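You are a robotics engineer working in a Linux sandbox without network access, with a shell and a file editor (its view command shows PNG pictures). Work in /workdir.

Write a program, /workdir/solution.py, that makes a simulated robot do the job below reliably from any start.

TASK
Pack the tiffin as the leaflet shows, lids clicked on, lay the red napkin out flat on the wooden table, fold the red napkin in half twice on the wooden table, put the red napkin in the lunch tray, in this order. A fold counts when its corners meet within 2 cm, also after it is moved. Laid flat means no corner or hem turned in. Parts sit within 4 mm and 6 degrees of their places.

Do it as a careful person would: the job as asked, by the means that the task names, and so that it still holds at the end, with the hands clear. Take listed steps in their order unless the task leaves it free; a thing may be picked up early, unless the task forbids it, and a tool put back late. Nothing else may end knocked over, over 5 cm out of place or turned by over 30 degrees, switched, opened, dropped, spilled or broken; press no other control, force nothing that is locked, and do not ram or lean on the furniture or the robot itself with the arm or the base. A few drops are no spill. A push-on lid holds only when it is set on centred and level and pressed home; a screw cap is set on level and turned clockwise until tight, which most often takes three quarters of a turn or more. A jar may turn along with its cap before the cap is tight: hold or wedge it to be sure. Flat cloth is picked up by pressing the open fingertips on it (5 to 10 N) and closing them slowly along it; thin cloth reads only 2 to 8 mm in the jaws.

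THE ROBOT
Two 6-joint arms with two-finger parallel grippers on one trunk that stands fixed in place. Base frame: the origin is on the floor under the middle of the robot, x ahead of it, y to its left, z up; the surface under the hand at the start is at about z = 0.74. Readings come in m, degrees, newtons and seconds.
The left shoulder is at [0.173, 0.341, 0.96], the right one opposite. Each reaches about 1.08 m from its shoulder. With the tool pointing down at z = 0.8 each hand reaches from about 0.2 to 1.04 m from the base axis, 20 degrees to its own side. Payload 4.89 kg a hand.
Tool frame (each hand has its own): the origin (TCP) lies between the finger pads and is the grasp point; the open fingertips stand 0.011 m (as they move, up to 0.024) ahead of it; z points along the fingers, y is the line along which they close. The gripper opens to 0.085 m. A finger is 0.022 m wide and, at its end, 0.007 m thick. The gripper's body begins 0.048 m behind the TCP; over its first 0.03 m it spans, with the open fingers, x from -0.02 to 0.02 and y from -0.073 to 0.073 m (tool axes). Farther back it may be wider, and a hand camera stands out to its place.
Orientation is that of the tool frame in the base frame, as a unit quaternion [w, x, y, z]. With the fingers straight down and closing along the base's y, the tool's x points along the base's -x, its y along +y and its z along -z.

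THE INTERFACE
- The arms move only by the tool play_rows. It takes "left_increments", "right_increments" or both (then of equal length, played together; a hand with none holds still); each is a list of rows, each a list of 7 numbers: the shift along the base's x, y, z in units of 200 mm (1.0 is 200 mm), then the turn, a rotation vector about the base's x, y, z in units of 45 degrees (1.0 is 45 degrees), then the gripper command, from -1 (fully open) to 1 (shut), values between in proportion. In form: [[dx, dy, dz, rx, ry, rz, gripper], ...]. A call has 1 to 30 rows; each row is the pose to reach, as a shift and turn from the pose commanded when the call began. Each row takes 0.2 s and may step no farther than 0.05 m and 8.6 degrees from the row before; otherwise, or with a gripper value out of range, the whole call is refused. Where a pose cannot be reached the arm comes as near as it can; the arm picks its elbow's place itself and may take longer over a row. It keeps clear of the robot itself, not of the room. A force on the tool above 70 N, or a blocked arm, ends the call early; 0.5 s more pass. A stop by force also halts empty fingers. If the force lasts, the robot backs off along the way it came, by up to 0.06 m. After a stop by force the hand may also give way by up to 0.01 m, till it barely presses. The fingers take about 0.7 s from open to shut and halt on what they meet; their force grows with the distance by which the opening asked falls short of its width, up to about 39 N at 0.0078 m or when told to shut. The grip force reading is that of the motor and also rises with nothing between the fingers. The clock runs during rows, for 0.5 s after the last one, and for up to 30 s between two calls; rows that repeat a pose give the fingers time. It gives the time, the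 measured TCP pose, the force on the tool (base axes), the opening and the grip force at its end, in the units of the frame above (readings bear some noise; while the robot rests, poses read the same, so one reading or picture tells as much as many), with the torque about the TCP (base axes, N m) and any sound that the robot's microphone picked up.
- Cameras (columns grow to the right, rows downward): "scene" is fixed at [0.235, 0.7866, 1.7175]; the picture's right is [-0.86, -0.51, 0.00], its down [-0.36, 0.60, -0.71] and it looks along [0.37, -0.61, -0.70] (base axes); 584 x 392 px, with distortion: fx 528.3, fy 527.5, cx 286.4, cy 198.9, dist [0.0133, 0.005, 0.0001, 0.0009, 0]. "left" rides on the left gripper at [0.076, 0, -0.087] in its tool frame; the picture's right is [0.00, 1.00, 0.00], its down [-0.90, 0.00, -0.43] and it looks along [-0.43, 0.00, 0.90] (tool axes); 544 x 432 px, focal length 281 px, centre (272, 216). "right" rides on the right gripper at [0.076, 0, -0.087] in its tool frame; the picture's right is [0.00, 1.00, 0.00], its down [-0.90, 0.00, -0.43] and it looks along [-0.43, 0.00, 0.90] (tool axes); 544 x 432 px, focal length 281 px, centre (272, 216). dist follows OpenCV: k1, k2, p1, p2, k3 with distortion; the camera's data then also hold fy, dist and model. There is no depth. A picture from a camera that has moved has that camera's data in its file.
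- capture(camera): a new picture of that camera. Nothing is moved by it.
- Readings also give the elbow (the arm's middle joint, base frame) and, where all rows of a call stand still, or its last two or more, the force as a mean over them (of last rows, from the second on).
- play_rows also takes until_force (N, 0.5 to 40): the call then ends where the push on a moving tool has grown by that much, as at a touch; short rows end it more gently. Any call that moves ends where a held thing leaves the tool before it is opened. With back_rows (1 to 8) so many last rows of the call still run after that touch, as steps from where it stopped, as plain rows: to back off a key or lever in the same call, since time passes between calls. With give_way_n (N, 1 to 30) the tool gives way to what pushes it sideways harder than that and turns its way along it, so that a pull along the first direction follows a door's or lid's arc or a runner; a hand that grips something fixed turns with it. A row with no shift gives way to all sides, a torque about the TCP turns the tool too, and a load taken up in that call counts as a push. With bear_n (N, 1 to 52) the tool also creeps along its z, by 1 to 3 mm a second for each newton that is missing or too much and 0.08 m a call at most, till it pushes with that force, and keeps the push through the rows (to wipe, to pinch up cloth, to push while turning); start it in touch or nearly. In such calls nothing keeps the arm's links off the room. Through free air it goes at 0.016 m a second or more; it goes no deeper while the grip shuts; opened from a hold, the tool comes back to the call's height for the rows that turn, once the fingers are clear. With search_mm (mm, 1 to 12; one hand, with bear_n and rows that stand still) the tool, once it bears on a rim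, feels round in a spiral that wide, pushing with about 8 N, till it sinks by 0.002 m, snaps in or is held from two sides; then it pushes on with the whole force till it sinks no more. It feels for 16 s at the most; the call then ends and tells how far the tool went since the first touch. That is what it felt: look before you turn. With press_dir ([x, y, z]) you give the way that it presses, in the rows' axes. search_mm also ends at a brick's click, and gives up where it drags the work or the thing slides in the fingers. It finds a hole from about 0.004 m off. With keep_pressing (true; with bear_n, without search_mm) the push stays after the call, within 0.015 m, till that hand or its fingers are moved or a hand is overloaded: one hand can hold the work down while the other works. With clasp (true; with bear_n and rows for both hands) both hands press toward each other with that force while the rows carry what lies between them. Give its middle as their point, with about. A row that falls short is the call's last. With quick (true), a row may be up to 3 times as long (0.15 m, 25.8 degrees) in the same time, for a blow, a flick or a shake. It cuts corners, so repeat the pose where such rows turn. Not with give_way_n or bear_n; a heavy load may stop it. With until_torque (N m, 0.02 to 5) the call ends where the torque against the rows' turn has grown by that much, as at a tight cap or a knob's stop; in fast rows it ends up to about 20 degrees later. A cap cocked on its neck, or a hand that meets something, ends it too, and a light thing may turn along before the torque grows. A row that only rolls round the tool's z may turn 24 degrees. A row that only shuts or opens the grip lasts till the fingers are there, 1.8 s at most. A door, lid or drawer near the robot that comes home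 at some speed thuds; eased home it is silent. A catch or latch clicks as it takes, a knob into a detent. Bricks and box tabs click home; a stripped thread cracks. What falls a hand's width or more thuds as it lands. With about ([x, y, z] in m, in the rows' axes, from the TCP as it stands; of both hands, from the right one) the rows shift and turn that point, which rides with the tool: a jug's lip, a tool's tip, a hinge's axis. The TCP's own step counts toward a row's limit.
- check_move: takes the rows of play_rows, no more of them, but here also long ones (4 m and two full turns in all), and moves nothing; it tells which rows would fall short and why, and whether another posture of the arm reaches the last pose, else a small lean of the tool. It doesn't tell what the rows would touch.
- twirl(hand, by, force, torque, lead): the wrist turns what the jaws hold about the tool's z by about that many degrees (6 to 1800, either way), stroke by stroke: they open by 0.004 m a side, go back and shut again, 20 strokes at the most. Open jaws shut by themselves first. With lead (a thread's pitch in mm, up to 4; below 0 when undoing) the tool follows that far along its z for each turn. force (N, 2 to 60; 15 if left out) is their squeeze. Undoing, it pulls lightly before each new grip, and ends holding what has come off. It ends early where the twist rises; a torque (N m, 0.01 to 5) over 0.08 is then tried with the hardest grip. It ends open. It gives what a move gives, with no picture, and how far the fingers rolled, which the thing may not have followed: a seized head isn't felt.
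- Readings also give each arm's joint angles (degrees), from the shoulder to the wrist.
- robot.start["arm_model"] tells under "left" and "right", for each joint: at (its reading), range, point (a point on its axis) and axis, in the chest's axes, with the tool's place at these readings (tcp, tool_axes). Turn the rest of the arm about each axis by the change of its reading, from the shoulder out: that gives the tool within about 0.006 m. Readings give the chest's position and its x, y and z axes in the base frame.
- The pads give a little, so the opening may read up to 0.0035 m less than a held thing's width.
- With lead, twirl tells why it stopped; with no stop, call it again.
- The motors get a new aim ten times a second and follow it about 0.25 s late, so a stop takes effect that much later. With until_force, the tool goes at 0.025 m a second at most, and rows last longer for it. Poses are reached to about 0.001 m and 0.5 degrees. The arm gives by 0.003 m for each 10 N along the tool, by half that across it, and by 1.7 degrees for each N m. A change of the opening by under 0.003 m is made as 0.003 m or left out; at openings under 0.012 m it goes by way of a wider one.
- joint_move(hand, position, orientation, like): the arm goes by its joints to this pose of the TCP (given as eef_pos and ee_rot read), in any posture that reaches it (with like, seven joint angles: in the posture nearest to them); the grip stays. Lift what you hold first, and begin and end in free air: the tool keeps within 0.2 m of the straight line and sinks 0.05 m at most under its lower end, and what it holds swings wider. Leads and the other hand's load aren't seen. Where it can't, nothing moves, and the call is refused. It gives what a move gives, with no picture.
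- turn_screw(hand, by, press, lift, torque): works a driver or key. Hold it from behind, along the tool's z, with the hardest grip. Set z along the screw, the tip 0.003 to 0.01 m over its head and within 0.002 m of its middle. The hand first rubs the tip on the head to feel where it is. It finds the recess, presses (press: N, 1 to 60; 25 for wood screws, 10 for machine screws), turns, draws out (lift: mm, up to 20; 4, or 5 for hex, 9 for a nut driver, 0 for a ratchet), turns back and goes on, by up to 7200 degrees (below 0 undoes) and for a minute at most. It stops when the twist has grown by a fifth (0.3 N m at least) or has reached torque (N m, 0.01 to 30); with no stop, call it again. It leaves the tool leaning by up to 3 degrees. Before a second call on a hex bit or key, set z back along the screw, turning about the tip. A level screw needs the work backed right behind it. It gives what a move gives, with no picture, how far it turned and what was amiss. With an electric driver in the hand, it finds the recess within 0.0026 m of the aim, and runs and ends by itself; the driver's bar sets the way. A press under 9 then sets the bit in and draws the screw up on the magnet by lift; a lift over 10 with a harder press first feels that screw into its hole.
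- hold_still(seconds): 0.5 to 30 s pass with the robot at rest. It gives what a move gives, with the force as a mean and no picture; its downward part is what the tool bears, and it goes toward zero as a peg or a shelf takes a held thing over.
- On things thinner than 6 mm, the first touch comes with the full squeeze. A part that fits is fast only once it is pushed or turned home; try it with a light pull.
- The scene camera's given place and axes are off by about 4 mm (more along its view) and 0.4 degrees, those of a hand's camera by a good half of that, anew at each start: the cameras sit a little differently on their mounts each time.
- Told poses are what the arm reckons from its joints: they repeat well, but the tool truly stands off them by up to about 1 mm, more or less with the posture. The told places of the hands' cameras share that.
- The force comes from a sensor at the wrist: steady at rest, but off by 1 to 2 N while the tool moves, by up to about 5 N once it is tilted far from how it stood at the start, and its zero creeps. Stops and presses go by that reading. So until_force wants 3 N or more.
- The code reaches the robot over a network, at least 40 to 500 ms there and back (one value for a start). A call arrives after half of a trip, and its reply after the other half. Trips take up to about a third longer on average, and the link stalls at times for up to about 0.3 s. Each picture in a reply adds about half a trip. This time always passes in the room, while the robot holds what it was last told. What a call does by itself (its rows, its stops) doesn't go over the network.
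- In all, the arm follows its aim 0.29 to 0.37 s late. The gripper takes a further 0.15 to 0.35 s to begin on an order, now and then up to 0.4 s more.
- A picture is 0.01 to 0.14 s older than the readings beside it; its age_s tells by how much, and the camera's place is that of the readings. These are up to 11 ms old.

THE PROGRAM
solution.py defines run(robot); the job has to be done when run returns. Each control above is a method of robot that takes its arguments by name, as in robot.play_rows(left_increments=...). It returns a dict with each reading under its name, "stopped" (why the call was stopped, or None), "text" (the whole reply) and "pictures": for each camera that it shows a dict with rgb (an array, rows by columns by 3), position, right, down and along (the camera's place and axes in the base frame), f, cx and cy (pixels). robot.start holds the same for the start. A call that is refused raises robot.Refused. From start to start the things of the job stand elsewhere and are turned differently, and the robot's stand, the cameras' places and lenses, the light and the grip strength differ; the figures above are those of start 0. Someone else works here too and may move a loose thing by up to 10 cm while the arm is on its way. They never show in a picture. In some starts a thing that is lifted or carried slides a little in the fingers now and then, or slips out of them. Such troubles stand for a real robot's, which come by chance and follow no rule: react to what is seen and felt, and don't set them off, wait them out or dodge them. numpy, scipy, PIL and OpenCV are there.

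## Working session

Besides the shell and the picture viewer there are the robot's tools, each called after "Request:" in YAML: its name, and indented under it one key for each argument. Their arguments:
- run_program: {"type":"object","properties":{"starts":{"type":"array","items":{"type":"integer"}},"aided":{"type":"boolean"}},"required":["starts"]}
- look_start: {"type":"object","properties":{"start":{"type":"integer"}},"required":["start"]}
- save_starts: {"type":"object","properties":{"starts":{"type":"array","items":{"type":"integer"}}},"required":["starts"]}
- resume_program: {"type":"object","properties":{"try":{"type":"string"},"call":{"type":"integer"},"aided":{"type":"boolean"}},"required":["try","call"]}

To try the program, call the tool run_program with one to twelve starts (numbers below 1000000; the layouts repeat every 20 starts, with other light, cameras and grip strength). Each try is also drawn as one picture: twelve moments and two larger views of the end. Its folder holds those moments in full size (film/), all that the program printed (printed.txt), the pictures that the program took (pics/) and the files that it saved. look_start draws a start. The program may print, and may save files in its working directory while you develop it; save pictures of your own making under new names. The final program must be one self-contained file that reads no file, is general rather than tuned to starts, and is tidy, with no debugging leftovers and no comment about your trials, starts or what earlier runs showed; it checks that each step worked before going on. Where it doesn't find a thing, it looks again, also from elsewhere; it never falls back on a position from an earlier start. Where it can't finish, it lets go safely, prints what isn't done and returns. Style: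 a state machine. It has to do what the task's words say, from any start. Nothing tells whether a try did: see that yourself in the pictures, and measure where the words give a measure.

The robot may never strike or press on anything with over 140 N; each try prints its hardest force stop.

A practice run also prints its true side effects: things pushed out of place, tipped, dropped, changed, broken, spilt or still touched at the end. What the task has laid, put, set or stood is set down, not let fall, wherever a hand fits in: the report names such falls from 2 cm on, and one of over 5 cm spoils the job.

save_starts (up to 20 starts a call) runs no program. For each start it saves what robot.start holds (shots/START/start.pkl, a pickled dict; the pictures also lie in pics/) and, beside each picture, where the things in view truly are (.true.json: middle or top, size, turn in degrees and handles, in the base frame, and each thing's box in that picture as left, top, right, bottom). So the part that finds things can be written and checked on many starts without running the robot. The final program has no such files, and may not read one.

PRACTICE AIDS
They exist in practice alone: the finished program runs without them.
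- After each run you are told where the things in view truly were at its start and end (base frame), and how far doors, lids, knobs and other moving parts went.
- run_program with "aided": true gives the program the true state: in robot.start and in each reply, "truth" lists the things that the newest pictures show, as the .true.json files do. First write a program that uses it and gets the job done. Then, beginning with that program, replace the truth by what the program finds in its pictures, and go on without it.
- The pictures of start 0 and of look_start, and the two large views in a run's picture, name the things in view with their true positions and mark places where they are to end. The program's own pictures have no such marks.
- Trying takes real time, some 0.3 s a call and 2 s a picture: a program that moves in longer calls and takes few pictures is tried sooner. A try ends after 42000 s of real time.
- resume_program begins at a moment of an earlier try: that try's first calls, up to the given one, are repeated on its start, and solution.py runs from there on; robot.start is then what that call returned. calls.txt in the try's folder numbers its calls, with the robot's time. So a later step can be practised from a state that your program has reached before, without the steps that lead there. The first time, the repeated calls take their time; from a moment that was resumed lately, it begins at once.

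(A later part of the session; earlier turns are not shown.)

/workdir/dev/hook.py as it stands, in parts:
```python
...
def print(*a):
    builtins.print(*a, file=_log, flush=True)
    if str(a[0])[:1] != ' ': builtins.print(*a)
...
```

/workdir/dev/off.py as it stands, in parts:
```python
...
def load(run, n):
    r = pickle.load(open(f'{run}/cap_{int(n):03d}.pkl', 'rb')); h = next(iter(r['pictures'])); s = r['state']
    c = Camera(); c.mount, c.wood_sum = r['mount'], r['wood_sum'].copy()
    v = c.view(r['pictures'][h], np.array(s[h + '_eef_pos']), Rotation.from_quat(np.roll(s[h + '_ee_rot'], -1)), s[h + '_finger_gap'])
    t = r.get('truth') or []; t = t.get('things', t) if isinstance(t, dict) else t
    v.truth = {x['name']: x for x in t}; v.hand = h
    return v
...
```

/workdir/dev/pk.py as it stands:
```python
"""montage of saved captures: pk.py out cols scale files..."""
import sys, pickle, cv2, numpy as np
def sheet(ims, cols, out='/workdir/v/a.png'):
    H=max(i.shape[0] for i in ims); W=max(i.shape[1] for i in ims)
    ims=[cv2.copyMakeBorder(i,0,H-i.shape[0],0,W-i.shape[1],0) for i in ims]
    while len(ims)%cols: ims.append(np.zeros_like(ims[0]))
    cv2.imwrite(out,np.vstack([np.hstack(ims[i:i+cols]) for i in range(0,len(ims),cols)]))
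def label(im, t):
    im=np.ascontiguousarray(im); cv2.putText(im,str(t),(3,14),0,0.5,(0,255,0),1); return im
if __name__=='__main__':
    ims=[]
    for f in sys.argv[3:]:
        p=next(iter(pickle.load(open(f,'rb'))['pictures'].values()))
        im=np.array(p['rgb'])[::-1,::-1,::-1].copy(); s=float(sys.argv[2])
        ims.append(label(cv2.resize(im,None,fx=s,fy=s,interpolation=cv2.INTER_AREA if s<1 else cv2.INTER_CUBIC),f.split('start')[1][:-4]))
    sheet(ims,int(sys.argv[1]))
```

Request:
run_program:
  starts: [212,213,214,215,216,217,218,219,221,224,225,229]

```text
start 212: the program ran to its end; ended at 671 s after 358 calls; force stops 0; side effects: none; picture: runs/077_start212/film.png
truly, at the start (base frame, m): bottom tiffin tin middle [0.626, 0.319, 0.771], turned -90.0 degrees; mini mayo tub middle [0.482, 0.408, 0.76], turned -43.0 degrees; cooling ring middle [0.631, 0.451, 0.758], turned -90.0 degrees; cutlet tin middle [0.764, 0.319, 0.773], turned -90.0 degrees; white tub lid middle [0.526, 0.333, 0.755], turned -90.0 degrees; tiffin lid middle [0.764, 0.449, 0.765], turned -90.0 degrees; red napkin middle [0.684, 0.057, 0.754], its own corners [[0.851, 0.141, 0.741], [0.844, -0.039, 0.744], [0.519, -0.028, 0.741], [0.523, 0.137, 0.742]], 40% lying open; wooden table top [0.842, 0.055, 0.74], turned -90.0 degrees; lunch tray top [0.641, -0.273, 0.744], turned -90.0 degrees; lunch tray middle [0.641, -0.273, 0.749], turned -90.0 degrees; tiffin board middle [0.656, 0.383, 0.744], turned -90.0 degrees
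truly, at the end (base frame, m): bottom tiffin tin middle [0.627, 0.319, 0.771], turned -90.0 degrees; cutlet tin middle [0.627, 0.318, 0.812], turned -90.0 degrees; tiffin lid middle [0.627, 0.318, 0.847], turned -90.0 degrees; red napkin middle [0.639, -0.276, 0.746], its own corners [[0.563, -0.363, 0.748], [0.552, -0.363, 0.745], [0.555, -0.362, 0.746], [0.558, -0.361, 0.748]], 26% lying open; wooden table top [0.842, 0.055, 0.74], turned -90.0 degrees; lunch tray top [0.641, -0.273, 0.744], turned -90.0 degrees; lunch tray middle [0.641, -0.273, 0.749], turned -90.0 degrees; tiffin board middle [0.656, 0.383, 0.744], turned -90.0 degrees

start 213: the program ran to its end; ended at 621 s after 357 calls; force stops 0; side effects: none; picture: runs/077_start213/film.png
truly, at the start (base frame, m): bottom tiffin tin middle [0.576, 0.219, 0.771], turned -90.0 degrees; mini mayo tub middle [0.432, 0.317, 0.76], turned -93.0 degrees; cooling ring middle [0.581, 0.351, 0.758], turned -90.0 degrees; cutlet tin middle [0.714, 0.219, 0.773], turned -90.0 degrees; white tub lid middle [0.464, 0.175, 0.755], turned -19.0 degrees; tiffin lid middle [0.714, 0.349, 0.765], turned -90.0 degrees; red napkin middle [0.634, -0.043, 0.754], its own corners [[0.801, 0.041, 0.741], [0.794, -0.139, 0.744], [0.469, -0.128, 0.741], [0.473, 0.037, 0.742]], 40% lying open; wooden table top [0.792, -0.045, 0.74], turned -90.0 degrees; lunch tray top [0.577, -0.374, 0.744], turned -90.0 degrees; tiffin board middle [0.606, 0.283, 0.744], turned -90.0 degrees; lunch tray middle [0.577, -0.374, 0.749], turned -90.0 degrees
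truly, at the end (base frame, m): bottom tiffin tin middle [0.577, 0.219, 0.771], turned -90.0 degrees; cutlet tin middle [0.578, 0.218, 0.812], turned -90.0 degrees; tiffin lid middle [0.578, 0.218, 0.847], turned -90.0 degrees; red napkin middle [0.57, -0.376, 0.746], its own corners [[0.487, -0.462, 0.749], [0.482, -0.46, 0.745], [0.484, -0.457, 0.746], [0.484, -0.461, 0.749]], 27% lying open; wooden table top [0.792, -0.045, 0.74], turned -90.0 degrees; lunch tray top [0.577, -0.374, 0.744], turned -90.0 degrees; lunch tray middle [0.577, -0.374, 0.749], turned -90.0 degrees; tiffin board middle [0.606, 0.283, 0.744], turned -90.0 degrees

start 214: the program ran to its end; ended at 656 s after 347 calls; force stops 0; side effects: none; picture: runs/077_start214/film.png
truly, at the start (base frame, m): bottom tiffin tin middle [0.676, 0.269, 0.771], turned -90.0 degrees; mini mayo tub middle [0.549, 0.452, 0.762], turned -115.0 degrees; cooling ring middle [0.681, 0.401, 0.758], turned -90.0 degrees; cutlet tin middle [0.814, 0.269, 0.773], turned -90.0 degrees; white tub lid middle [0.582, 0.325, 0.755], turned 83.0 degrees; tiffin lid middle [0.814, 0.399, 0.765], turned -90.0 degrees; red napkin middle [0.734, 0.007, 0.754], its own corners [[0.901, 0.091, 0.741], [0.894, -0.089, 0.744], [0.569, -0.078, 0.741], [0.573, 0.087, 0.742]], 40% lying open; wooden table top [0.892, 0.005, 0.74], turned -90.0 degrees; lunch tray top [0.691, -0.323, 0.744], turned -90.0 degrees; lunch tray middle [0.691, -0.323, 0.749], turned -90.0 degrees; tiffin board middle [0.706, 0.333, 0.744], turned -90.0 degrees
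truly, at the end (base frame, m): bottom tiffin tin middle [0.677, 0.269, 0.771], turned -90.0 degrees; cutlet tin middle [0.676, 0.268, 0.812], turned -90.0 degrees; tiffin lid middle [0.676, 0.268, 0.847], turned -90.0 degrees; red napkin middle [0.689, -0.324, 0.747], its own corners [[0.608, -0.411, 0.747], [0.604, -0.411, 0.745], [0.605, -0.409, 0.746], [0.604, -0.405, 0.747]], 26% lying open; wooden table top [0.892, 0.005, 0.74], turned -90.0 degrees; lunch tray top [0.691, -0.323, 0.744], turned -90.0 degrees; lunch tray middle [0.691, -0.323, 0.749], turned -90.0 degrees; tiffin board middle [0.706, 0.333, 0.744], turned -90.0 degrees

start 215: the program ran to its end; ended at 634 s after 359 calls; force stops 0; side effects: none; picture: runs/077_start215/film.png
truly, at the start (base frame, m): bottom tiffin tin middle [0.576, 0.169, 0.771], turned -90.0 degrees; mini mayo tub middle [0.438, 0.098, 0.759], turned -68.0 degrees; cooling ring middle [0.581, 0.301, 0.758], turned -90.0 degrees; cutlet tin middle [0.714, 0.169, 0.773], turned -90.0 degrees; white tub lid middle [0.478, 0.334, 0.755], turned 176.0 degrees; tiffin lid middle [0.714, 0.299, 0.765], turned -90.0 degrees; red napkin middle [0.634, -0.093, 0.754], its own corners [[0.801, -0.009, 0.741], [0.794, -0.189, 0.744], [0.469, -0.178, 0.741], [0.473, -0.013, 0.742]], 40% lying open; wooden table top [0.792, -0.095, 0.74], turned -90.0 degrees; lunch tray top [0.591, -0.423, 0.744], turned -90.0 degrees; tiffin board middle [0.606, 0.233, 0.744], turned -90.0 degrees; lunch tray middle [0.591, -0.423, 0.749], turned -90.0 degrees
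truly, at the end (base frame, m): bottom tiffin tin middle [0.577, 0.168, 0.771], turned -90.0 degrees; cutlet tin middle [0.576, 0.168, 0.812], turned -90.0 degrees; tiffin lid middle [0.576, 0.168, 0.847], turned -90.0 degrees; red napkin middle [0.588, -0.421, 0.746], its own corners [[0.511, -0.511, 0.748], [0.501, -0.509, 0.745], [0.505, -0.507, 0.746], [0.505, -0.507, 0.749]], 25% lying open; wooden table top [0.792, -0.095, 0.74], turned -90.0 degrees; lunch tray top [0.591, -0.423, 0.744], turned -90.0 degrees; lunch tray middle [0.591, -0.423, 0.749], turned -90.0 degrees; tiffin board middle [0.606, 0.233, 0.744], turned -90.0 degrees

start 216: the program ran to its end; ended at 704 s after 389 calls; force stops 0; side effects: none; picture: runs/077_start216/film.png
truly, at the start (base frame, m): bottom tiffin tin middle [0.599, 0.126, 0.771], turned -49.0 degrees; mini mayo tub middle [0.543, 0.335, 0.762], turned -146.0 degrees; cooling ring middle [0.681, 0.301, 0.758], turned -90.0 degrees; cutlet tin middle [0.814, 0.169, 0.773], turned -90.0 degrees; white tub lid middle [0.556, 0.25, 0.755], turned 65.0 degrees; tiffin lid middle [0.814, 0.299, 0.765], turned -90.0 degrees; red napkin middle [0.734, -0.093, 0.754], its own corners [[0.901, -0.009, 0.741], [0.894, -0.189, 0.744], [0.569, -0.178, 0.741], [0.573, -0.013, 0.742]], 40% lying open; wooden table top [0.892, -0.095, 0.74], turned -90.0 degrees; lunch tray top [0.691, -0.423, 0.744], turned -90.0 degrees; tiffin board middle [0.706, 0.233, 0.744], turned -90.0 degrees; lunch tray middle [0.691, -0.423, 0.749], turned -90.0 degrees
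truly, at the end (base frame, m): bottom tiffin tin middle [0.634, 0.183, 0.771], turned -50.0 degrees; cutlet tin middle [0.634, 0.182, 0.812], turned -90.0 degrees; tiffin lid middle [0.634, 0.182, 0.847], turned -90.0 degrees; red napkin middle [0.696, -0.423, 0.747], its own corners [[0.615, -0.514, 0.746], [0.611, -0.508, 0.745], [0.611, -0.505, 0.745], [0.609, -0.503, 0.747]], 26% lying open; wooden table top [0.892, -0.095, 0.74], turned -90.0 degrees; lunch tray top [0.691, -0.423, 0.744], turned -90.0 degrees; lunch tray middle [0.691, -0.423, 0.749], turned -90.0 degrees; tiffin board middle [0.706, 0.233, 0.744], turned -90.0 degrees

start 217: the program ran to its end; ended at 651 s after 370 calls; force stops 0; side effects: none; picture: runs/077_start217/film.png
truly, at the start (base frame, m): bottom tiffin tin middle [0.676, 0.269, 0.771], turned -90.0 degrees; mini mayo tub middle [0.56, 0.361, 0.762], turned -123.0 degrees; cooling ring middle [0.681, 0.401, 0.758], turned -90.0 degrees; cutlet tin middle [0.814, 0.269, 0.773], turned -90.0 degrees; white tub lid middle [0.566, 0.259, 0.755], turned -45.0 degrees; tiffin lid middle [0.814, 0.399, 0.765], turned -90.0 degrees; red napkin middle [0.734, 0.007, 0.754], its own corners [[0.901, 0.091, 0.741], [0.894, -0.089, 0.744], [0.569, -0.078, 0.741], [0.573, 0.087, 0.742]], 40% lying open; wooden table top [0.892, 0.005, 0.74], turned -90.0 degrees; lunch tray top [0.691, -0.323, 0.744], turned -90.0 degrees; tiffin board middle [0.706, 0.333, 0.744], turned -90.0 degrees; lunch tray middle [0.691, -0.323, 0.749], turned -90.0 degrees
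truly, at the end (base frame, m): bottom tiffin tin middle [0.677, 0.269, 0.771], turned -90.0 degrees; cutlet tin middle [0.676, 0.269, 0.812], turned -90.0 degrees; tiffin lid middle [0.676, 0.269, 0.847], turned -90.0 degrees; red napkin middle [0.694, -0.327, 0.746], its own corners [[0.612, -0.412, 0.748], [0.608, -0.414, 0.745], [0.607, -0.412, 0.745], [0.609, -0.41, 0.747]], 27% lying open; wooden table top [0.892, 0.005, 0.74], turned -90.0 degrees; lunch tray top [0.691, -0.323, 0.744], turned -90.0 degrees; lunch tray middle [0.691, -0.323, 0.749], turned -90.0 degrees; tiffin board middle [0.706, 0.333, 0.744], turned -90.0 degrees

start 218: the program ran to its end; ended at 768 s after 387 calls; force stops 0; side effects: none; picture: runs/077_start218/film.png
truly, at the start (base frame, m): bottom tiffin tin middle [0.625, 0.214, 0.771], turned -91.0 degrees; mini mayo tub middle [0.501, 0.302, 0.762], turned 57.0 degrees; cooling ring middle [0.632, 0.346, 0.758], turned -91.0 degrees; cutlet tin middle [0.763, 0.212, 0.773], turned -91.0 degrees; white tub lid middle [0.488, 0.162, 0.752], turned -99.0 degrees; tiffin lid middle [0.765, 0.342, 0.765], turned -91.0 degrees; red napkin middle [0.684, -0.043, 0.754], its own corners [[0.851, 0.041, 0.741], [0.844, -0.139, 0.744], [0.519, -0.128, 0.741], [0.523, 0.037, 0.742]], 40% lying open; wooden table top [0.842, -0.045, 0.74], turned -90.0 degrees; lunch tray top [0.641, -0.373, 0.744], turned -90.0 degrees; tiffin board middle [0.656, 0.277, 0.744], turned -91.0 degrees; lunch tray middle [0.641, -0.373, 0.749], turned -90.0 degrees
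truly, at the end (base frame, m): bottom tiffin tin middle [0.626, 0.213, 0.771], turned -91.0 degrees; cutlet tin middle [0.626, 0.213, 0.812], turned -91.0 degrees; tiffin lid middle [0.626, 0.213, 0.847], turned -89.0 degrees; red napkin middle [0.639, -0.377, 0.746], its own corners [[0.557, -0.462, 0.748], [0.552, -0.464, 0.745], [0.553, -0.462, 0.746], [0.554, -0.46, 0.748]], 26% lying open; wooden table top [0.842, -0.045, 0.74], turned -90.0 degrees; lunch tray top [0.641, -0.373, 0.744], turned -90.0 degrees; lunch tray middle [0.641, -0.373, 0.749], turned -90.0 degrees; tiffin board middle [0.656, 0.277, 0.744], turned -91.0 degrees
While putting a part in the tiffin: the mayo tub slipped out of the fingers
While putting a part in the tiffin: the tiffin lid is not between the fingers

start 219: the program ran to its end; ended at 632 s after 357 calls; force stops 0; side effects: none; picture: runs/077_start219/film.png
truly, at the start (base frame, m): bottom tiffin tin middle [0.576, 0.169, 0.771], turned -90.0 degrees; mini mayo tub middle [0.449, 0.321, 0.762], turned 167.0 degrees; cooling ring middle [0.581, 0.301, 0.758], turned -90.0 degrees; cutlet tin middle [0.714, 0.169, 0.773], turned -90.0 degrees; white tub lid middle [0.444, 0.11, 0.752], turned -18.0 degrees; tiffin lid middle [0.714, 0.299, 0.765], turned -90.0 degrees; red napkin middle [0.634, -0.093, 0.754], its own corners [[0.801, -0.009, 0.741], [0.794, -0.189, 0.744], [0.469, -0.178, 0.741], [0.473, -0.013, 0.742]], 40% lying open; wooden table top [0.792, -0.095, 0.74], turned -90.0 degrees; lunch tray top [0.591, -0.423, 0.744], turned -90.0 degrees; tiffin board middle [0.606, 0.233, 0.744], turned -90.0 degrees; lunch tray middle [0.591, -0.423, 0.749], turned -90.0 degrees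; tiffin leaflet middle [0.981, 0.025, 0.873], turned -90.0 degrees
truly, at the end (base frame, m): tiffin lid middle [0.576, 0.168, 0.847], turned -90.0 degrees; red napkin middle [0.589, -0.427, 0.746], its own corners [[0.509, -0.513, 0.748], [0.503, -0.513, 0.745], [0.502, -0.51, 0.745], [0.507, -0.509, 0.748]], 26% lying open; wooden table top [0.792, -0.095, 0.74], turned -90.0 degrees; lunch tray top [0.591, -0.423, 0.744], turned -90.0 degrees; lunch tray middle [0.591, -0.423, 0.749], turned -90.0 degrees; tiffin board middle [0.606, 0.233, 0.744], turned -90.0 degrees

start 221: the program ran to its end; ended at 683 s after 362 calls; force stops 0; side effects: none; picture: runs/077_start221/film.png
truly, at the start (base frame, m): bottom tiffin tin middle [0.576, 0.119, 0.771], turned -90.0 degrees; mini mayo tub middle [0.446, 0.218, 0.762], turned -34.0 degrees; cooling ring middle [0.581, 0.251, 0.758], turned -90.0 degrees; cutlet tin middle [0.714, 0.119, 0.773], turned -90.0 degrees; white tub lid middle [0.471, 0.113, 0.755], turned 20.0 degrees; tiffin lid middle [0.714, 0.249, 0.765], turned -90.0 degrees; red napkin middle [0.634, -0.143, 0.754], its own corners [[0.801, -0.059, 0.741], [0.794, -0.239, 0.744], [0.469, -0.228, 0.741], [0.473, -0.063, 0.742]], 40% lying open; wooden table top [0.792, -0.145, 0.74], turned -90.0 degrees; lunch tray top [0.591, -0.473, 0.744], turned -90.0 degrees; tiffin board middle [0.606, 0.183, 0.744], turned -90.0 degrees; lunch tray middle [0.591, -0.473, 0.749], turned -90.0 degrees
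truly, at the end (base frame, m): bottom tiffin tin middle [0.577, 0.119, 0.771], turned -90.0 degrees; cutlet tin middle [0.576, 0.118, 0.812], turned -87.0 degrees; tiffin lid middle [0.576, 0.118, 0.847], turned -90.0 degrees; red napkin middle [0.589, -0.476, 0.746], its own corners [[0.508, -0.561, 0.749], [0.502, -0.564, 0.745], [0.502, -0.562, 0.746], [0.505, -0.561, 0.749]], 26% lying open; wooden table top [0.792, -0.145, 0.74], turned -90.0 degrees; lunch tray top [0.591, -0.473, 0.744], turned -90.0 degrees; lunch tray middle [0.591, -0.473, 0.749], turned -90.0 degrees; tiffin board middle [0.606, 0.183, 0.744], turned -90.0 degrees
While putting a part in the tiffin: the mayo tub slipped out of the fingers

start 224: the program ran to its end; ended at 779 s after 376 calls; force stops 0; side effects: none; picture: runs/077_start224/film.png
truly, at the start (base frame, m): bottom tiffin tin middle [0.724, 0.169, 0.771], turned -91.0 degrees; mini mayo tub middle [0.609, 0.326, 0.762], turned 130.0 degrees; cooling ring middle [0.731, 0.301, 0.758], turned -91.0 degrees; cutlet tin middle [0.862, 0.166, 0.773], turned -91.0 degrees; white tub lid middle [0.597, 0.098, 0.751], turned -172.0 degrees; tiffin lid middle [0.864, 0.296, 0.765], turned -91.0 degrees; red napkin middle [0.784, -0.093, 0.754], its own corners [[0.951, -0.009, 0.741], [0.944, -0.188, 0.744], [0.619, -0.178, 0.741], [0.623, -0.013, 0.742]], 40% lying open; wooden table top [0.943, -0.095, 0.74], turned -90.0 degrees; lunch tray top [0.741, -0.423, 0.744], turned -90.0 degrees; tiffin board middle [0.755, 0.232, 0.744], turned -91.0 degrees; lunch tray middle [0.741, -0.423, 0.749], turned -90.0 degrees
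truly, at the end (base frame, m): bottom tiffin tin middle [0.725, 0.169, 0.771], turned -91.0 degrees; cutlet tin middle [0.723, 0.168, 0.812], turned -90.0 degrees; tiffin lid middle [0.723, 0.168, 0.847], turned -91.0 degrees; red napkin middle [0.742, -0.426, 0.746], its own corners [[0.66, -0.514, 0.748], [0.661, -0.515, 0.745], [0.66, -0.515, 0.746], [0.657, -0.513, 0.748]], 27% lying open; wooden table top [0.943, -0.095, 0.74], turned -90.0 degrees; lunch tray top [0.741, -0.423, 0.744], turned -90.0 degrees; lunch tray middle [0.741, -0.423, 0.749], turned -90.0 degrees; tiffin board middle [0.755, 0.232, 0.744], turned -91.0 degrees
While putting a part in the tiffin: the cutlet tin is not between the fingers

start 225: the program ran to its end; ended at 756 s after 358 calls; force stops 0; side effects: none; picture: runs/077_start225/film.png
truly, at the start (base frame, m): bottom tiffin tin middle [0.726, 0.277, 0.771], turned -90.0 degrees; mini mayo tub middle [0.581, 0.424, 0.759], turned 161.0 degrees; cooling ring middle [0.731, 0.409, 0.758], turned -90.0 degrees; cutlet tin middle [0.864, 0.277, 0.773], turned -90.0 degrees; white tub lid middle [0.592, 0.307, 0.755], turned -14.0 degrees; tiffin lid middle [0.864, 0.407, 0.765], turned -90.0 degrees; red napkin middle [0.784, 0.007, 0.754], its own corners [[0.951, 0.091, 0.741], [0.944, -0.089, 0.744], [0.619, -0.078, 0.741], [0.623, 0.087, 0.742]], 40% lying open; wooden table top [0.942, 0.005, 0.74], turned -90.0 degrees; lunch tray top [0.741, -0.323, 0.744], turned -90.0 degrees; tiffin board middle [0.756, 0.341, 0.744], turned -90.0 degrees; lunch tray middle [0.741, -0.323, 0.749], turned -90.0 degrees
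truly, at the end (base frame, m): bottom tiffin tin middle [0.727, 0.277, 0.771], turned -90.0 degrees; cutlet tin middle [0.726, 0.277, 0.812], turned -90.0 degrees; tiffin lid middle [0.726, 0.277, 0.847], turned -90.0 degrees; red napkin middle [0.739, -0.324, 0.746], its own corners [[0.656, -0.409, 0.749], [0.654, -0.411, 0.745], [0.653, -0.408, 0.745], [0.654, -0.408, 0.748]], 25% lying open; wooden table top [0.942, 0.005, 0.74], turned -90.0 degrees; lunch tray top [0.741, -0.323, 0.744], turned -90.0 degrees; lunch tray middle [0.741, -0.323, 0.749], turned -90.0 degrees; tiffin board middle [0.756, 0.341, 0.744], turned -90.0 degrees

start 229: the program ran to its end; ended at 609 s after 362 calls; force stops 0; side effects: none; picture: runs/077_start229/film.png
truly, at the start (base frame, m): bottom tiffin tin middle [0.526, 0.319, 0.771], turned -90.0 degrees; mini mayo tub middle [0.425, 0.401, 0.762], turned -75.0 degrees; cooling ring middle [0.531, 0.451, 0.758], turned -90.0 degrees; cutlet tin middle [0.664, 0.319, 0.773], turned -90.0 degrees; white tub lid middle [0.389, 0.257, 0.751], turned -57.0 degrees; tiffin lid middle [0.664, 0.449, 0.765], turned -90.0 degrees; red napkin middle [0.584, 0.057, 0.754], its own corners [[0.751, 0.141, 0.741], [0.744, -0.039, 0.744], [0.419, -0.028, 0.741], [0.423, 0.137, 0.742]], 40% lying open; wooden table top [0.742, 0.055, 0.74], turned -90.0 degrees; lunch tray top [0.541, -0.273, 0.744], turned -90.0 degrees; lunch tray middle [0.541, -0.273, 0.749], turned -90.0 degrees; tiffin board middle [0.556, 0.383, 0.744], turned -90.0 degrees
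truly, at the end (base frame, m): bottom tiffin tin middle [0.527, 0.319, 0.771], turned -90.0 degrees; cutlet tin middle [0.526, 0.32, 0.812], turned -89.0 degrees; tiffin lid middle [0.526, 0.32, 0.847], turned -90.0 degrees; red napkin middle [0.538, -0.273, 0.746], its own corners [[0.458, -0.361, 0.748], [0.451, -0.358, 0.745], [0.452, -0.356, 0.746], [0.453, -0.358, 0.748]], 26% lying open; wooden table top [0.742, 0.055, 0.74], turned -90.0 degrees; lunch tray top [0.541, -0.273, 0.744], turned -90.0 degrees; lunch tray middle [0.541, -0.273, 0.749], turned -90.0 degrees; tiffin board middle [0.556, 0.383, 0.744], turned -90.0 degrees
```

```bash
cd /workdir && cp solution.py dev/solution_077.py && cp -r src dev/src_077 && ls runs/077_start218 runs/077_start218/pics | head -120 && cat dev/pics.py
```

```text
runs/077_start218:
calls.txt
film
film.png
pics
printed.txt
solution.py

runs/077_start218/pics:
000_left.json
000_left.png
000_right.json
000_right.png
000_scene.json
000_scene.png
003_left.json
003_left.png
006_left.json
006_left.png
008_left.json
008_left.png
011_left.json
011_left.png
013_left.json
013_left.png
016_left.json
016_left.png
018_left.json
018_left.png
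021_left.json
021_left.png
023_left.json
023_left.png
027_left.json
027_left.png
036_left.json
036_left.png
039_left.json
039_left.png
041_left.json
041_left.png
044_left.json
044_left.png
048_left.json
048_left.png
053_left.json
053_left.png
057_left.json
057_left.png
063_left.json
063_left.png
066_left.json
066_left.png
067_left.json
067_left.png
069_left.json
069_left.png
072_left.json
072_left.png
077_left.json
077_left.png
088_left.json
088_left.png
091_left.json
091_left.png
096_left.json
096_left.png
100_left.json
100_left.png
104_left.json
104_left.png
110_left.json
110_left.png
112_left.json
112_left.png
113_left.json
113_left.png
122_left.json
122_left.png
124_left.json
124_left.png
129_left.json
129_left.png
134_left.json
134_left.png
137_left.json
137_left.png
142_left.json
142_left.png
144_left.json
144_left.png
145_left.json
145_left.png
147_left.json
147_left.png
150_left.json
150_left.png
153_left.json
153_left.png
158_left.json
158_left.png
164_left.json
164_left.png
167_left.json
167_left.png
169_left.json
169_left.png
171_left.json
171_left.png
176_left.json
176_left.png
180_left.json
180_left.png
182_left.json
182_left.png
184_left.json
184_left.png
187_left.json
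187_left.png
189_left.json
"""pics.py rundir cols scale n..."""
import sys, glob, cv2
from pk import sheet, label
d='/workdir/runs/'+sys.argv[1]; s=float(sys.argv[3]); ims=[]
for n in sys.argv[4:]:
    f=glob.glob(f'{d}/pics/{int(n):03d}_*.png')[0]
    ims.append(label(cv2.resize(cv2.imread(f),None,fx=s,fy=s,interpolation=cv2.INTER_AREA),n))
sheet(ims,int(sys.argv[2]))
```

View /workdir/runs/077_start218/film.png

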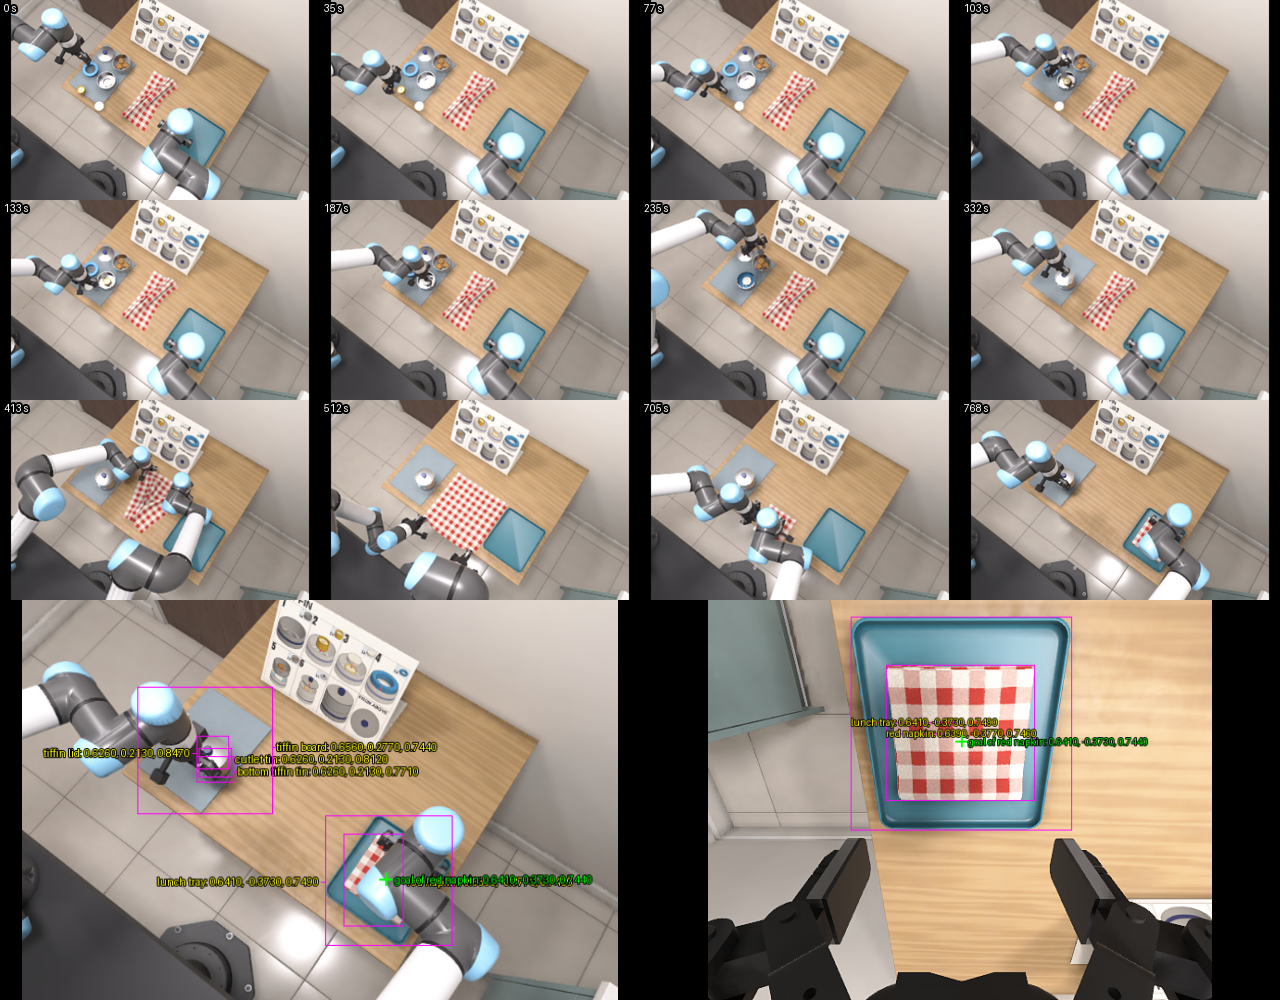

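```bash
cd /workdir && grep -l "slipped out" runs/*/printed.txt | grep -v "^runs/076" | while read f; do d=$(dirname $f); grep -q "DROP" $d/log.txt 2>/dev/null || echo "$d: $(grep 'slipped out' $f | sed 's/While putting a part in the tiffin: //' | tr '\n' ';') $(grep -c 'Not done' $f)"; done; echo; for r in 069 070 071 072 073 074 075 077; do echo $r $(ls -d runs/${r}_* | wc -l) $(grep -l "napkin_only=1\|napkin_only=True" runs/${r}_*/solution.py | wc -l); done; sed -n 25,40p runs/077_start218/calls.txt | cut -c1-220; sed -n 25,40p runs/077_start221/calls.txt | cut -c1-220
```

```text
runs/022_start28: pack the tiffin: the mayo tub slipped out of the fingers; 1
runs/023_start0: pack the tiffin: the cutlet tin slipped out of the fingers; 0
runs/063_start32: the tiffin lid slipped out of the fingers; 0
runs/069_start10: the mayo tub slipped out of the fingers;the mayo tub slipped out of the fingers; 1
runs/074_start210: the tiffin lid slipped out of the fingers; 0
runs/075_start52: the mayo tub slipped out of the fingers; 1
runs/077_start218: the mayo tub slipped out of the fingers; 0
runs/077_start221: the mayo tub slipped out of the fingers; 0

069 12 0
070 1 0
071 1 0
072 12 0
073 12 0
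074 5 0
075 12 0
077 12 0
25 50.4 s play_rows
26 53.1 s play_rows
27 55.1 s play_rows
28 56.7 s play_rows
29 57.1 s capture
30 60.7 s play_rows
31 61.1 s capture
32 65.3 s play_rows
33 65.7 s capture
34 69.2 s play_rows
35 69.6 s capture
36 73.6 s play_rows
37 76.8 s play_rows
38 77.2 s capture
39 79.6 s play_rows
40 81.4 s play_rows
25 50.2 s play_rows
26 52.9 s play_rows
27 55.1 s play_rows
28 56.6 s play_rows
29 56.9 s capture
30 60.5 s play_rows
31 60.8 s capture
32 64.8 s play_rows
33 65.1 s capture
34 68.5 s play_rows
35 68.9 s capture
36 72.0 s play_rows
37 75.1 s play_rows
38 75.4 s capture
39 78.1 s play_rows
40 79.9 s play_rows
```

```bash
cd /workdir && for d in runs/076_*; do echo "$d: $(grep -h ' DROP' $d/log.txt | tr '\n' ';')"; done; cat dev/off.py; cat dev/crops.py; cat dev/pk.py
```

```text
runs/076_start0:  DROP mayo tub 5/7 [ 1. -1. 18.] 0 call 28; DROP tub lid 2/7 [-111.   -9.    7.] 180 call 57; DROP tub lid 3/6 [-49.  -3.  53.] 180 call 91;
runs/076_start1:  DROP mayo tub 6/9 [ 1. -3. 18.] 180 call 28; DROP tub lid 3/6 [-92.  -6.   7.] 180 call 70; DROP tub lid 3/5 [-36.  -4.  30.] 91 call 106;
runs/076_start11:  DROP mayo tub 5/10 [-41.  62.  14.] 0 call 28; DROP mayo tub 2/4 [ 1.  1. 18.] 180 call 51; DROP tub lid 2/4 [-101.   58.    7.] 0 call 89; DROP tub lid 3/6 [-21.  13.  46.] 17 call 113;
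runs/076_start14:  DROP mayo tub 8/12 [-41.  57.  22.] 90 call 34;
runs/076_start17:  DROP cooling ring 2/7 [ 7. 77. 36.] 40 call 79;
runs/076_start18:  DROP mayo tub 6/8 [ -9. -28.  35.] 96 call 28;
runs/076_start19:  DROP tub lid 4/8 [-99.  25.   7.] 0 call 69; DROP tub lid 4/6 [-33.  11.  38.] 106 call 93;
runs/076_start2:  DROP mayo tub 8/10 [ 1. -2. 18.] 0 call 28; DROP tub lid 6/9 [-73.  55.   7.] 180 call 57; DROP tub lid 2/5 [-22.  16.  46.] 160 call 81;
runs/076_start4:  DROP cooling ring 5/7 [-0. -2. 14.] 0 call 94; DROP cutlet tin 5/7 [66. 78. 30.] 7 call 123; DROP cutlet tin 0/5 [59. 86. 30.] 6 call 146; DROP tiffin lid 2/6 [ 25. 126.  20.] 149 call 240;
runs/076_start6:  DROP mayo tub 5/8 [-119.   80.   14.] 0 call 29; DROP mayo tub 5/8 [-1.  0. 18.] 180 call 48; DROP tub lid 3/8 [-90. -23.   7.] 0 call 77; DROP tub lid 0/5 [-80. -20.   7.] 0 call 101;
runs/076_start7:  DROP mayo tub 3/6 [-106.   52.   14.] 180 call 28; DROP mayo tub 4/6 [ 1.  1. 26.] 90 call 47;
runs/076_start9:  DROP cooling ring 4/7 [ 4. 59. 51.] 22 call 100;
"""offline access to the program's perception"""
import glob, pickle, re, sys
exec(''.join(l for f in sorted(glob.glob('/workdir/src/*.py')) for l in open(f) if '#DBG' not in l))
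np.set_printoptions(precision=1, suppress=True, linewidth=200)
def load(run, n):
    r = pickle.load(open(f'{run}/cap_{int(n):03d}.pkl', 'rb')); h = next(iter(r['pictures'])); s = r['state']
    c = Camera(); c.mount, c.wood_sum = r['mount'], r['wood_sum'].copy()
    v = c.view(r['pictures'][h], np.array(s[h + '_eef_pos']), Rotation.from_quat(np.roll(s[h + '_ee_rot'], -1)), s[h + '_finger_gap'])
    t = r.get('truth') or []; t = t.get('things', t) if isinstance(t, dict) else t
    v.truth = {x['name']: x for x in t}; v.hand = h
    return v
def runs(n): return sorted(glob.glob(f'/workdir/runs/{n}_*'), key=lambda d: int(d.split('start')[1]))
"""crops.py cols scale x0 y0 x1 y1 caps... (crop in the upright picture)"""
import sys, pickle, cv2, numpy as np
from pk import sheet, label
x0,y0,x1,y1=map(int,sys.argv[3:7]); s=float(sys.argv[2]); ims=[]
for f in sys.argv[7:]:
    p=next(iter(pickle.load(open(f,'rb'))['pictures'].values()))
    im=np.array(p['rgb'])[y0:y1,x0:x1,::-1].copy()
    ims.append(label(cv2.resize(im,None,fx=s,fy=s,interpolation=cv2.INTER_AREA if s<1 else cv2.INTER_CUBIC),f.split('start')[1][:-4]))
sheet(ims,int(sys.argv[1]))
"""montage of saved captures: pk.py out cols scale files..."""
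import sys, pickle, cv2, numpy as np
def sheet(ims, cols, out='/workdir/v/a.png'):
    H=max(i.shape[0] for i in ims); W=max(i.shape[1] for i in ims)
    ims=[cv2.copyMakeBorder(i,0,H-i.shape[0],0,W-i.shape[1],0) for i in ims]
    while len(ims)%cols: ims.append(np.zeros_like(ims[0]))
    cv2.imwrite(out,np.vstack([np.hstack(ims[i:i+cols]) for i in range(0,len(ims),cols)]))
def label(im, t):
    im=np.ascontiguousarray(im); cv2.putText(im,str(t),(3,14),0,0.5,(0,255,0),1); return im
if __name__=='__main__':
    ims=[]
    for f in sys.argv[3:]:
        p=next(iter(pickle.load(open(f,'rb'))['pictures'].values()))
        im=np.array(p['rgb'])[::-1,::-1,::-1].copy(); s=float(sys.argv[2])
        ims.append(label(cv2.resize(im,None,fx=s,fy=s,interpolation=cv2.INTER_AREA if s<1 else cv2.INTER_CUBIC),f.split('start')[1][:-4]))
    sheet(ims,int(sys.argv[1]))
```

```bash
cd /workdir && for s in 7 0 14 18 6; do echo "== $s"; grep -v "^      t=" runs/076_start$s/log.txt | grep -A9 " DROP" | cut -c1-170 | head -32; done
```

```text
== 7
 DROP mayo tub 3/6 [-106.   52.   14.] 180 call 28
While putting a part in the tiffin: the mayo tub slipped out of the fingers
 STATE STAND_TIN 0 52.2 call 30
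  pic 12 left
  pic 13 left
  measure bottom tin [623.4 176.7 794.2] tilt 0.1 share 0.71 ERR [ 0.4 -0.3  0.2] truetilt 0
 STATE PUT_PART 0 57.0 call 34
  pic 14 left
  pic 15 left
  measure mayo tub [516.9 228.8 772.3] tilt 0.4 share 0.75 ERR [-0.  -0.1 -3.7] truetilt 180
--
 DROP mayo tub 4/6 [ 1.  1. 26.] 90 call 47
While putting a part in the tiffin: the mayo tub slipped out of the fingers
 STATE STAND_TIN 0 81.4 call 49
  pic 18 left
  pic 19 left
  measure bottom tin [623.4 176.5 794.2] tilt 0.0 share 0.74 ERR [ 0.4 -0.5  0.2] truetilt 0
 STATE PUT_PART 0 86.9 call 53
  pic 20 left
  pic 21 left
  pic 22 left
== 0
 DROP mayo tub 5/7 [ 1. -1. 18.] 0 call 28
While putting a part in the tiffin: the mayo tub slipped out of the fingers
 STATE STAND_TIN 0 49.0 call 30
  pic 12 left
  pic 13 left
  measure bottom tin [676.  269.3 794.4] tilt 0.4 share 0.85 ERR [0.1 0.4 0.4] truetilt 0
 STATE PUT_PART 0 53.8 call 34
  pic 14 left
  pic 15 left
  pic 16 left
--
 DROP tub lid 2/7 [-111.   -9.    7.] 180 call 57
While putting a part in the tiffin: the tub lid slipped out of the fingers
 STATE STAND_TIN 1 91.7 call 59
  pic 23 left
  pic 24 left
  measure bottom tin [675.8 269.3 794.2] tilt 0.4 share 0.82 ERR [-0.   0.3  0.2] truetilt 0
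 STATE PUT_PART 1 97.1 call 63
  pic 25 left
  pic 26 left
  pic 27 left
--
 DROP tub lid 3/6 [-49.  -3.  53.] 180 call 91
While putting a part in the tiffin: the tub lid slipped out of the fingers
 STATE STAND_TIN 1 141.6 call 93
  pic 36 left
  pic 37 left
  measure bottom tin [676.4 269.3 794.2] tilt 0.2 share 0.62 ERR [0.3 0.3 0.2] truetilt 0
 STATE PUT_PART 1 148.1 call 97
  pic 38 left
  pic 39 left
  pic 40 left
== 14
 DROP mayo tub 8/12 [-41.  57.  22.] 90 call 34
While putting a part in the tiffin: the mayo tub slipped out of the fingers
 STATE STAND_TIN 0 64.9 call 36
  pic 15 left
  pic 16 left
  measure bottom tin [676.3 269.5 793.7] tilt 0.3 share 0.79 ERR [ 0.4  0.6 -0.3] truetilt 0
 STATE PUT_PART 0 70.1 call 40
  pic 17 left
  pic 18 left
  pic 19 left
== 18
 DROP mayo tub 6/8 [ -9. -28.  35.] 96 call 28
While putting a part in the tiffin: the mayo tub slipped out of the fingers
 STATE STAND_TIN 0 53.4 call 30
  pic 12 left
  pic 13 left
  measure bottom tin [624.2 212.4 794.6] tilt 0.3 share 0.78 ERR [-1.  -1.6  0.6] truetilt 0
 STATE PUT_PART 0 58.4 call 34
  pic 14 left
  pic 15 left
  pic 16 left
== 6
 DROP mayo tub 5/8 [-119.   80.   14.] 0 call 29
While putting a part in the tiffin: the mayo tub slipped out of the fingers
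 STATE STAND_TIN 0 49.2 call 31
  pic 12 left
  pic 13 left
  measure bottom tin [626.2 218.9 794.4] tilt 0.3 share 0.72 ERR [ 0.1 -0.1  0.4] truetilt 0
 STATE PUT_PART 0 53.9 call 35
  pic 14 left
  pic 15 left
  measure mayo tub [507.1 299.1 774.5] tilt 0.5 share 1.00 ERR [ 0.2  0.1 -1.5] truetilt 0
--
 DROP mayo tub 5/8 [-1.  0. 18.] 180 call 48
While putting a part in the tiffin: the mayo tub slipped out of the fingers
 STATE STAND_TIN 0 77.9 call 50
  pic 18 left
  pic 19 left
  measure bottom tin [626.2 218.8 794.4] tilt 0.4 share 0.78 ERR [ 0.  -0.   0.4] truetilt 0
 STATE PUT_PART 0 83.3 call 54
  pic 20 left
  pic 21 left
  pic 22 left
--
 DROP tub lid 3/8 [-90. -23.   7.] 0 call 77
While putting a part in the tiffin: the tub lid slipped out of the fingers
 STATE STAND_TIN 1 119.2 call 79
  pic 29 left
  pic 30 left
  measure bottom tin [626.2 218.7 794.5] tilt 0.3 share 0.79 ERR [ 0.2 -0.2  0.5] truetilt 0
 STATE PUT_PART 1 126.7 call 83
  pic 31 left
  pic 32 left
  pic 33 left
```

```bash
cd /workdir/dev && R=../runs/076_start; python3 crops.py 4 1.0 112 20 432 300 ${R}6/cap_014.pkl ${R}7/cap_014.pkl ${R}6/cap_019.pkl ${R}7/cap_019.pkl ${R}14/cap_015.pkl ${R}18/cap_013.pkl ${R}0/cap_027.pkl ${R}6/cap_033.pkl ${R}0/cap_037.pkl ${R}0/cap_013.pkl; grep -v "^      t=" ${R}0/log.txt | sed -n '/DROP tub lid 2/,/DROP tub lid 3/p' | cut -c1-150; cat /workdir/shots/0/pics/000_scene.true.json | python3 -c "
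import json,sys
d=json.load(sys.stdin); t=d.get('things',d) if isinstance(d,dict) else d
for x in t: print({k:v for k,v in x.items() if k not in ('box',)})" | cut -c1-400
```

```text
 DROP tub lid 2/7 [-111.   -9.    7.] 180 call 57
While putting a part in the tiffin: the tub lid slipped out of the fingers
 STATE STAND_TIN 1 91.7 call 59
  pic 23 left
  pic 24 left
  measure bottom tin [675.8 269.3 794.2] tilt 0.4 share 0.82 ERR [-0.   0.3  0.2] truetilt 0
 STATE PUT_PART 1 97.1 call 63
  pic 25 left
  pic 26 left
  pic 27 left
  pic 28 left
  pic 29 left
  pic 30 left
  pic 31 left
  pic 32 left
  pic 33 left
  measure tub lid [564.6 260.7 761.6] tilt 0.7 share 0.95 ERR [-0.3  0.7  1.4] truetilt 180
  pic 34 left
  follow [-0.5 -0.2  1.9] tub lid [564.1 260.5 761.9] tilt 0.2 share 0.95 ERR [-0.9  0.5  1.7] truetilt 180
  pic 35 left
 DROP tub lid 3/6 [-49.  -3.  53.] 180 call 91
{'name': 'bottom tiffin tin', 'centre': [0.676, 0.269, 0.771], 'size': [0.104, 0.104, 0.046], 'yaw': -90.0, 'tilt': 0, 'foot_top_z': [0.748, 0.794]}
{'name': 'mini mayo tub', 'centre': [0.575, 0.343, 0.762], 'size': [0.044, 0.044, 0.028], 'yaw': 104.0, 'tilt': 0, 'foot_top_z': [0.748, 0.776]}
{'name': 'cooling ring', 'centre': [0.681, 0.401, 0.758], 'size': [0.094, 0.094, 0.021], 'yaw': -90.0, 'tilt': 0, 'foot_top_z': [0.748, 0.769]}
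{'name': 'cutlet tin', 'centre': [0.814, 0.269, 0.773], 'size': [0.104, 0.104, 0.05], 'yaw': -90.0, 'tilt': 0, 'foot_top_z': [0.748, 0.798]}
{'name': 'white tub lid', 'centre': [0.556, 0.26, 0.755], 'size': [0.052, 0.052, 0.014], 'yaw': -48.0, 'tilt': 0, 'foot_top_z': [0.748, 0.761]}
{'name': 'tiffin lid', 'centre': [0.814, 0.399, 0.765], 'size': [0.104, 0.104, 0.034], 'yaw': -90.0, 'tilt': 0, 'foot_top_z': [0.748, 0.782]}
{'name': 'red napkin', 'centre': [0.734, 0.007, 0.754], 'corners': [[0.573, 0.087, 0.742], [0.569, -0.078, 0.741], [0.894, -0.089, 0.744], [0.901, 0.091, 0.741]], 'top_z': 0.791, 'own_corners': [[0.901, 0.091, 0.741], [0.894, -0.089, 0.744], [0.569, -0.078, 0.741], [0.573, 0.087, 0.742]], 'lies_open': 0.4}
{'name': 'wooden table', 'top': [0.892, 0.005, 0.74], 'size': [0.94, 0.773], 'yaw': -90.0}
{'name': 'lunch tray', 'top': [0.665, -0.324, 0.744], 'size': [0.237, 0.262], 'yaw': -89.0}
{'name': 'lunch tray', 'centre': [0.665, -0.324, 0.749], 'size': [0.245, 0.27, 0.018], 'yaw': -89.0, 'tilt': 0, 'foot_top_z': [0.74, 0.758]}
```

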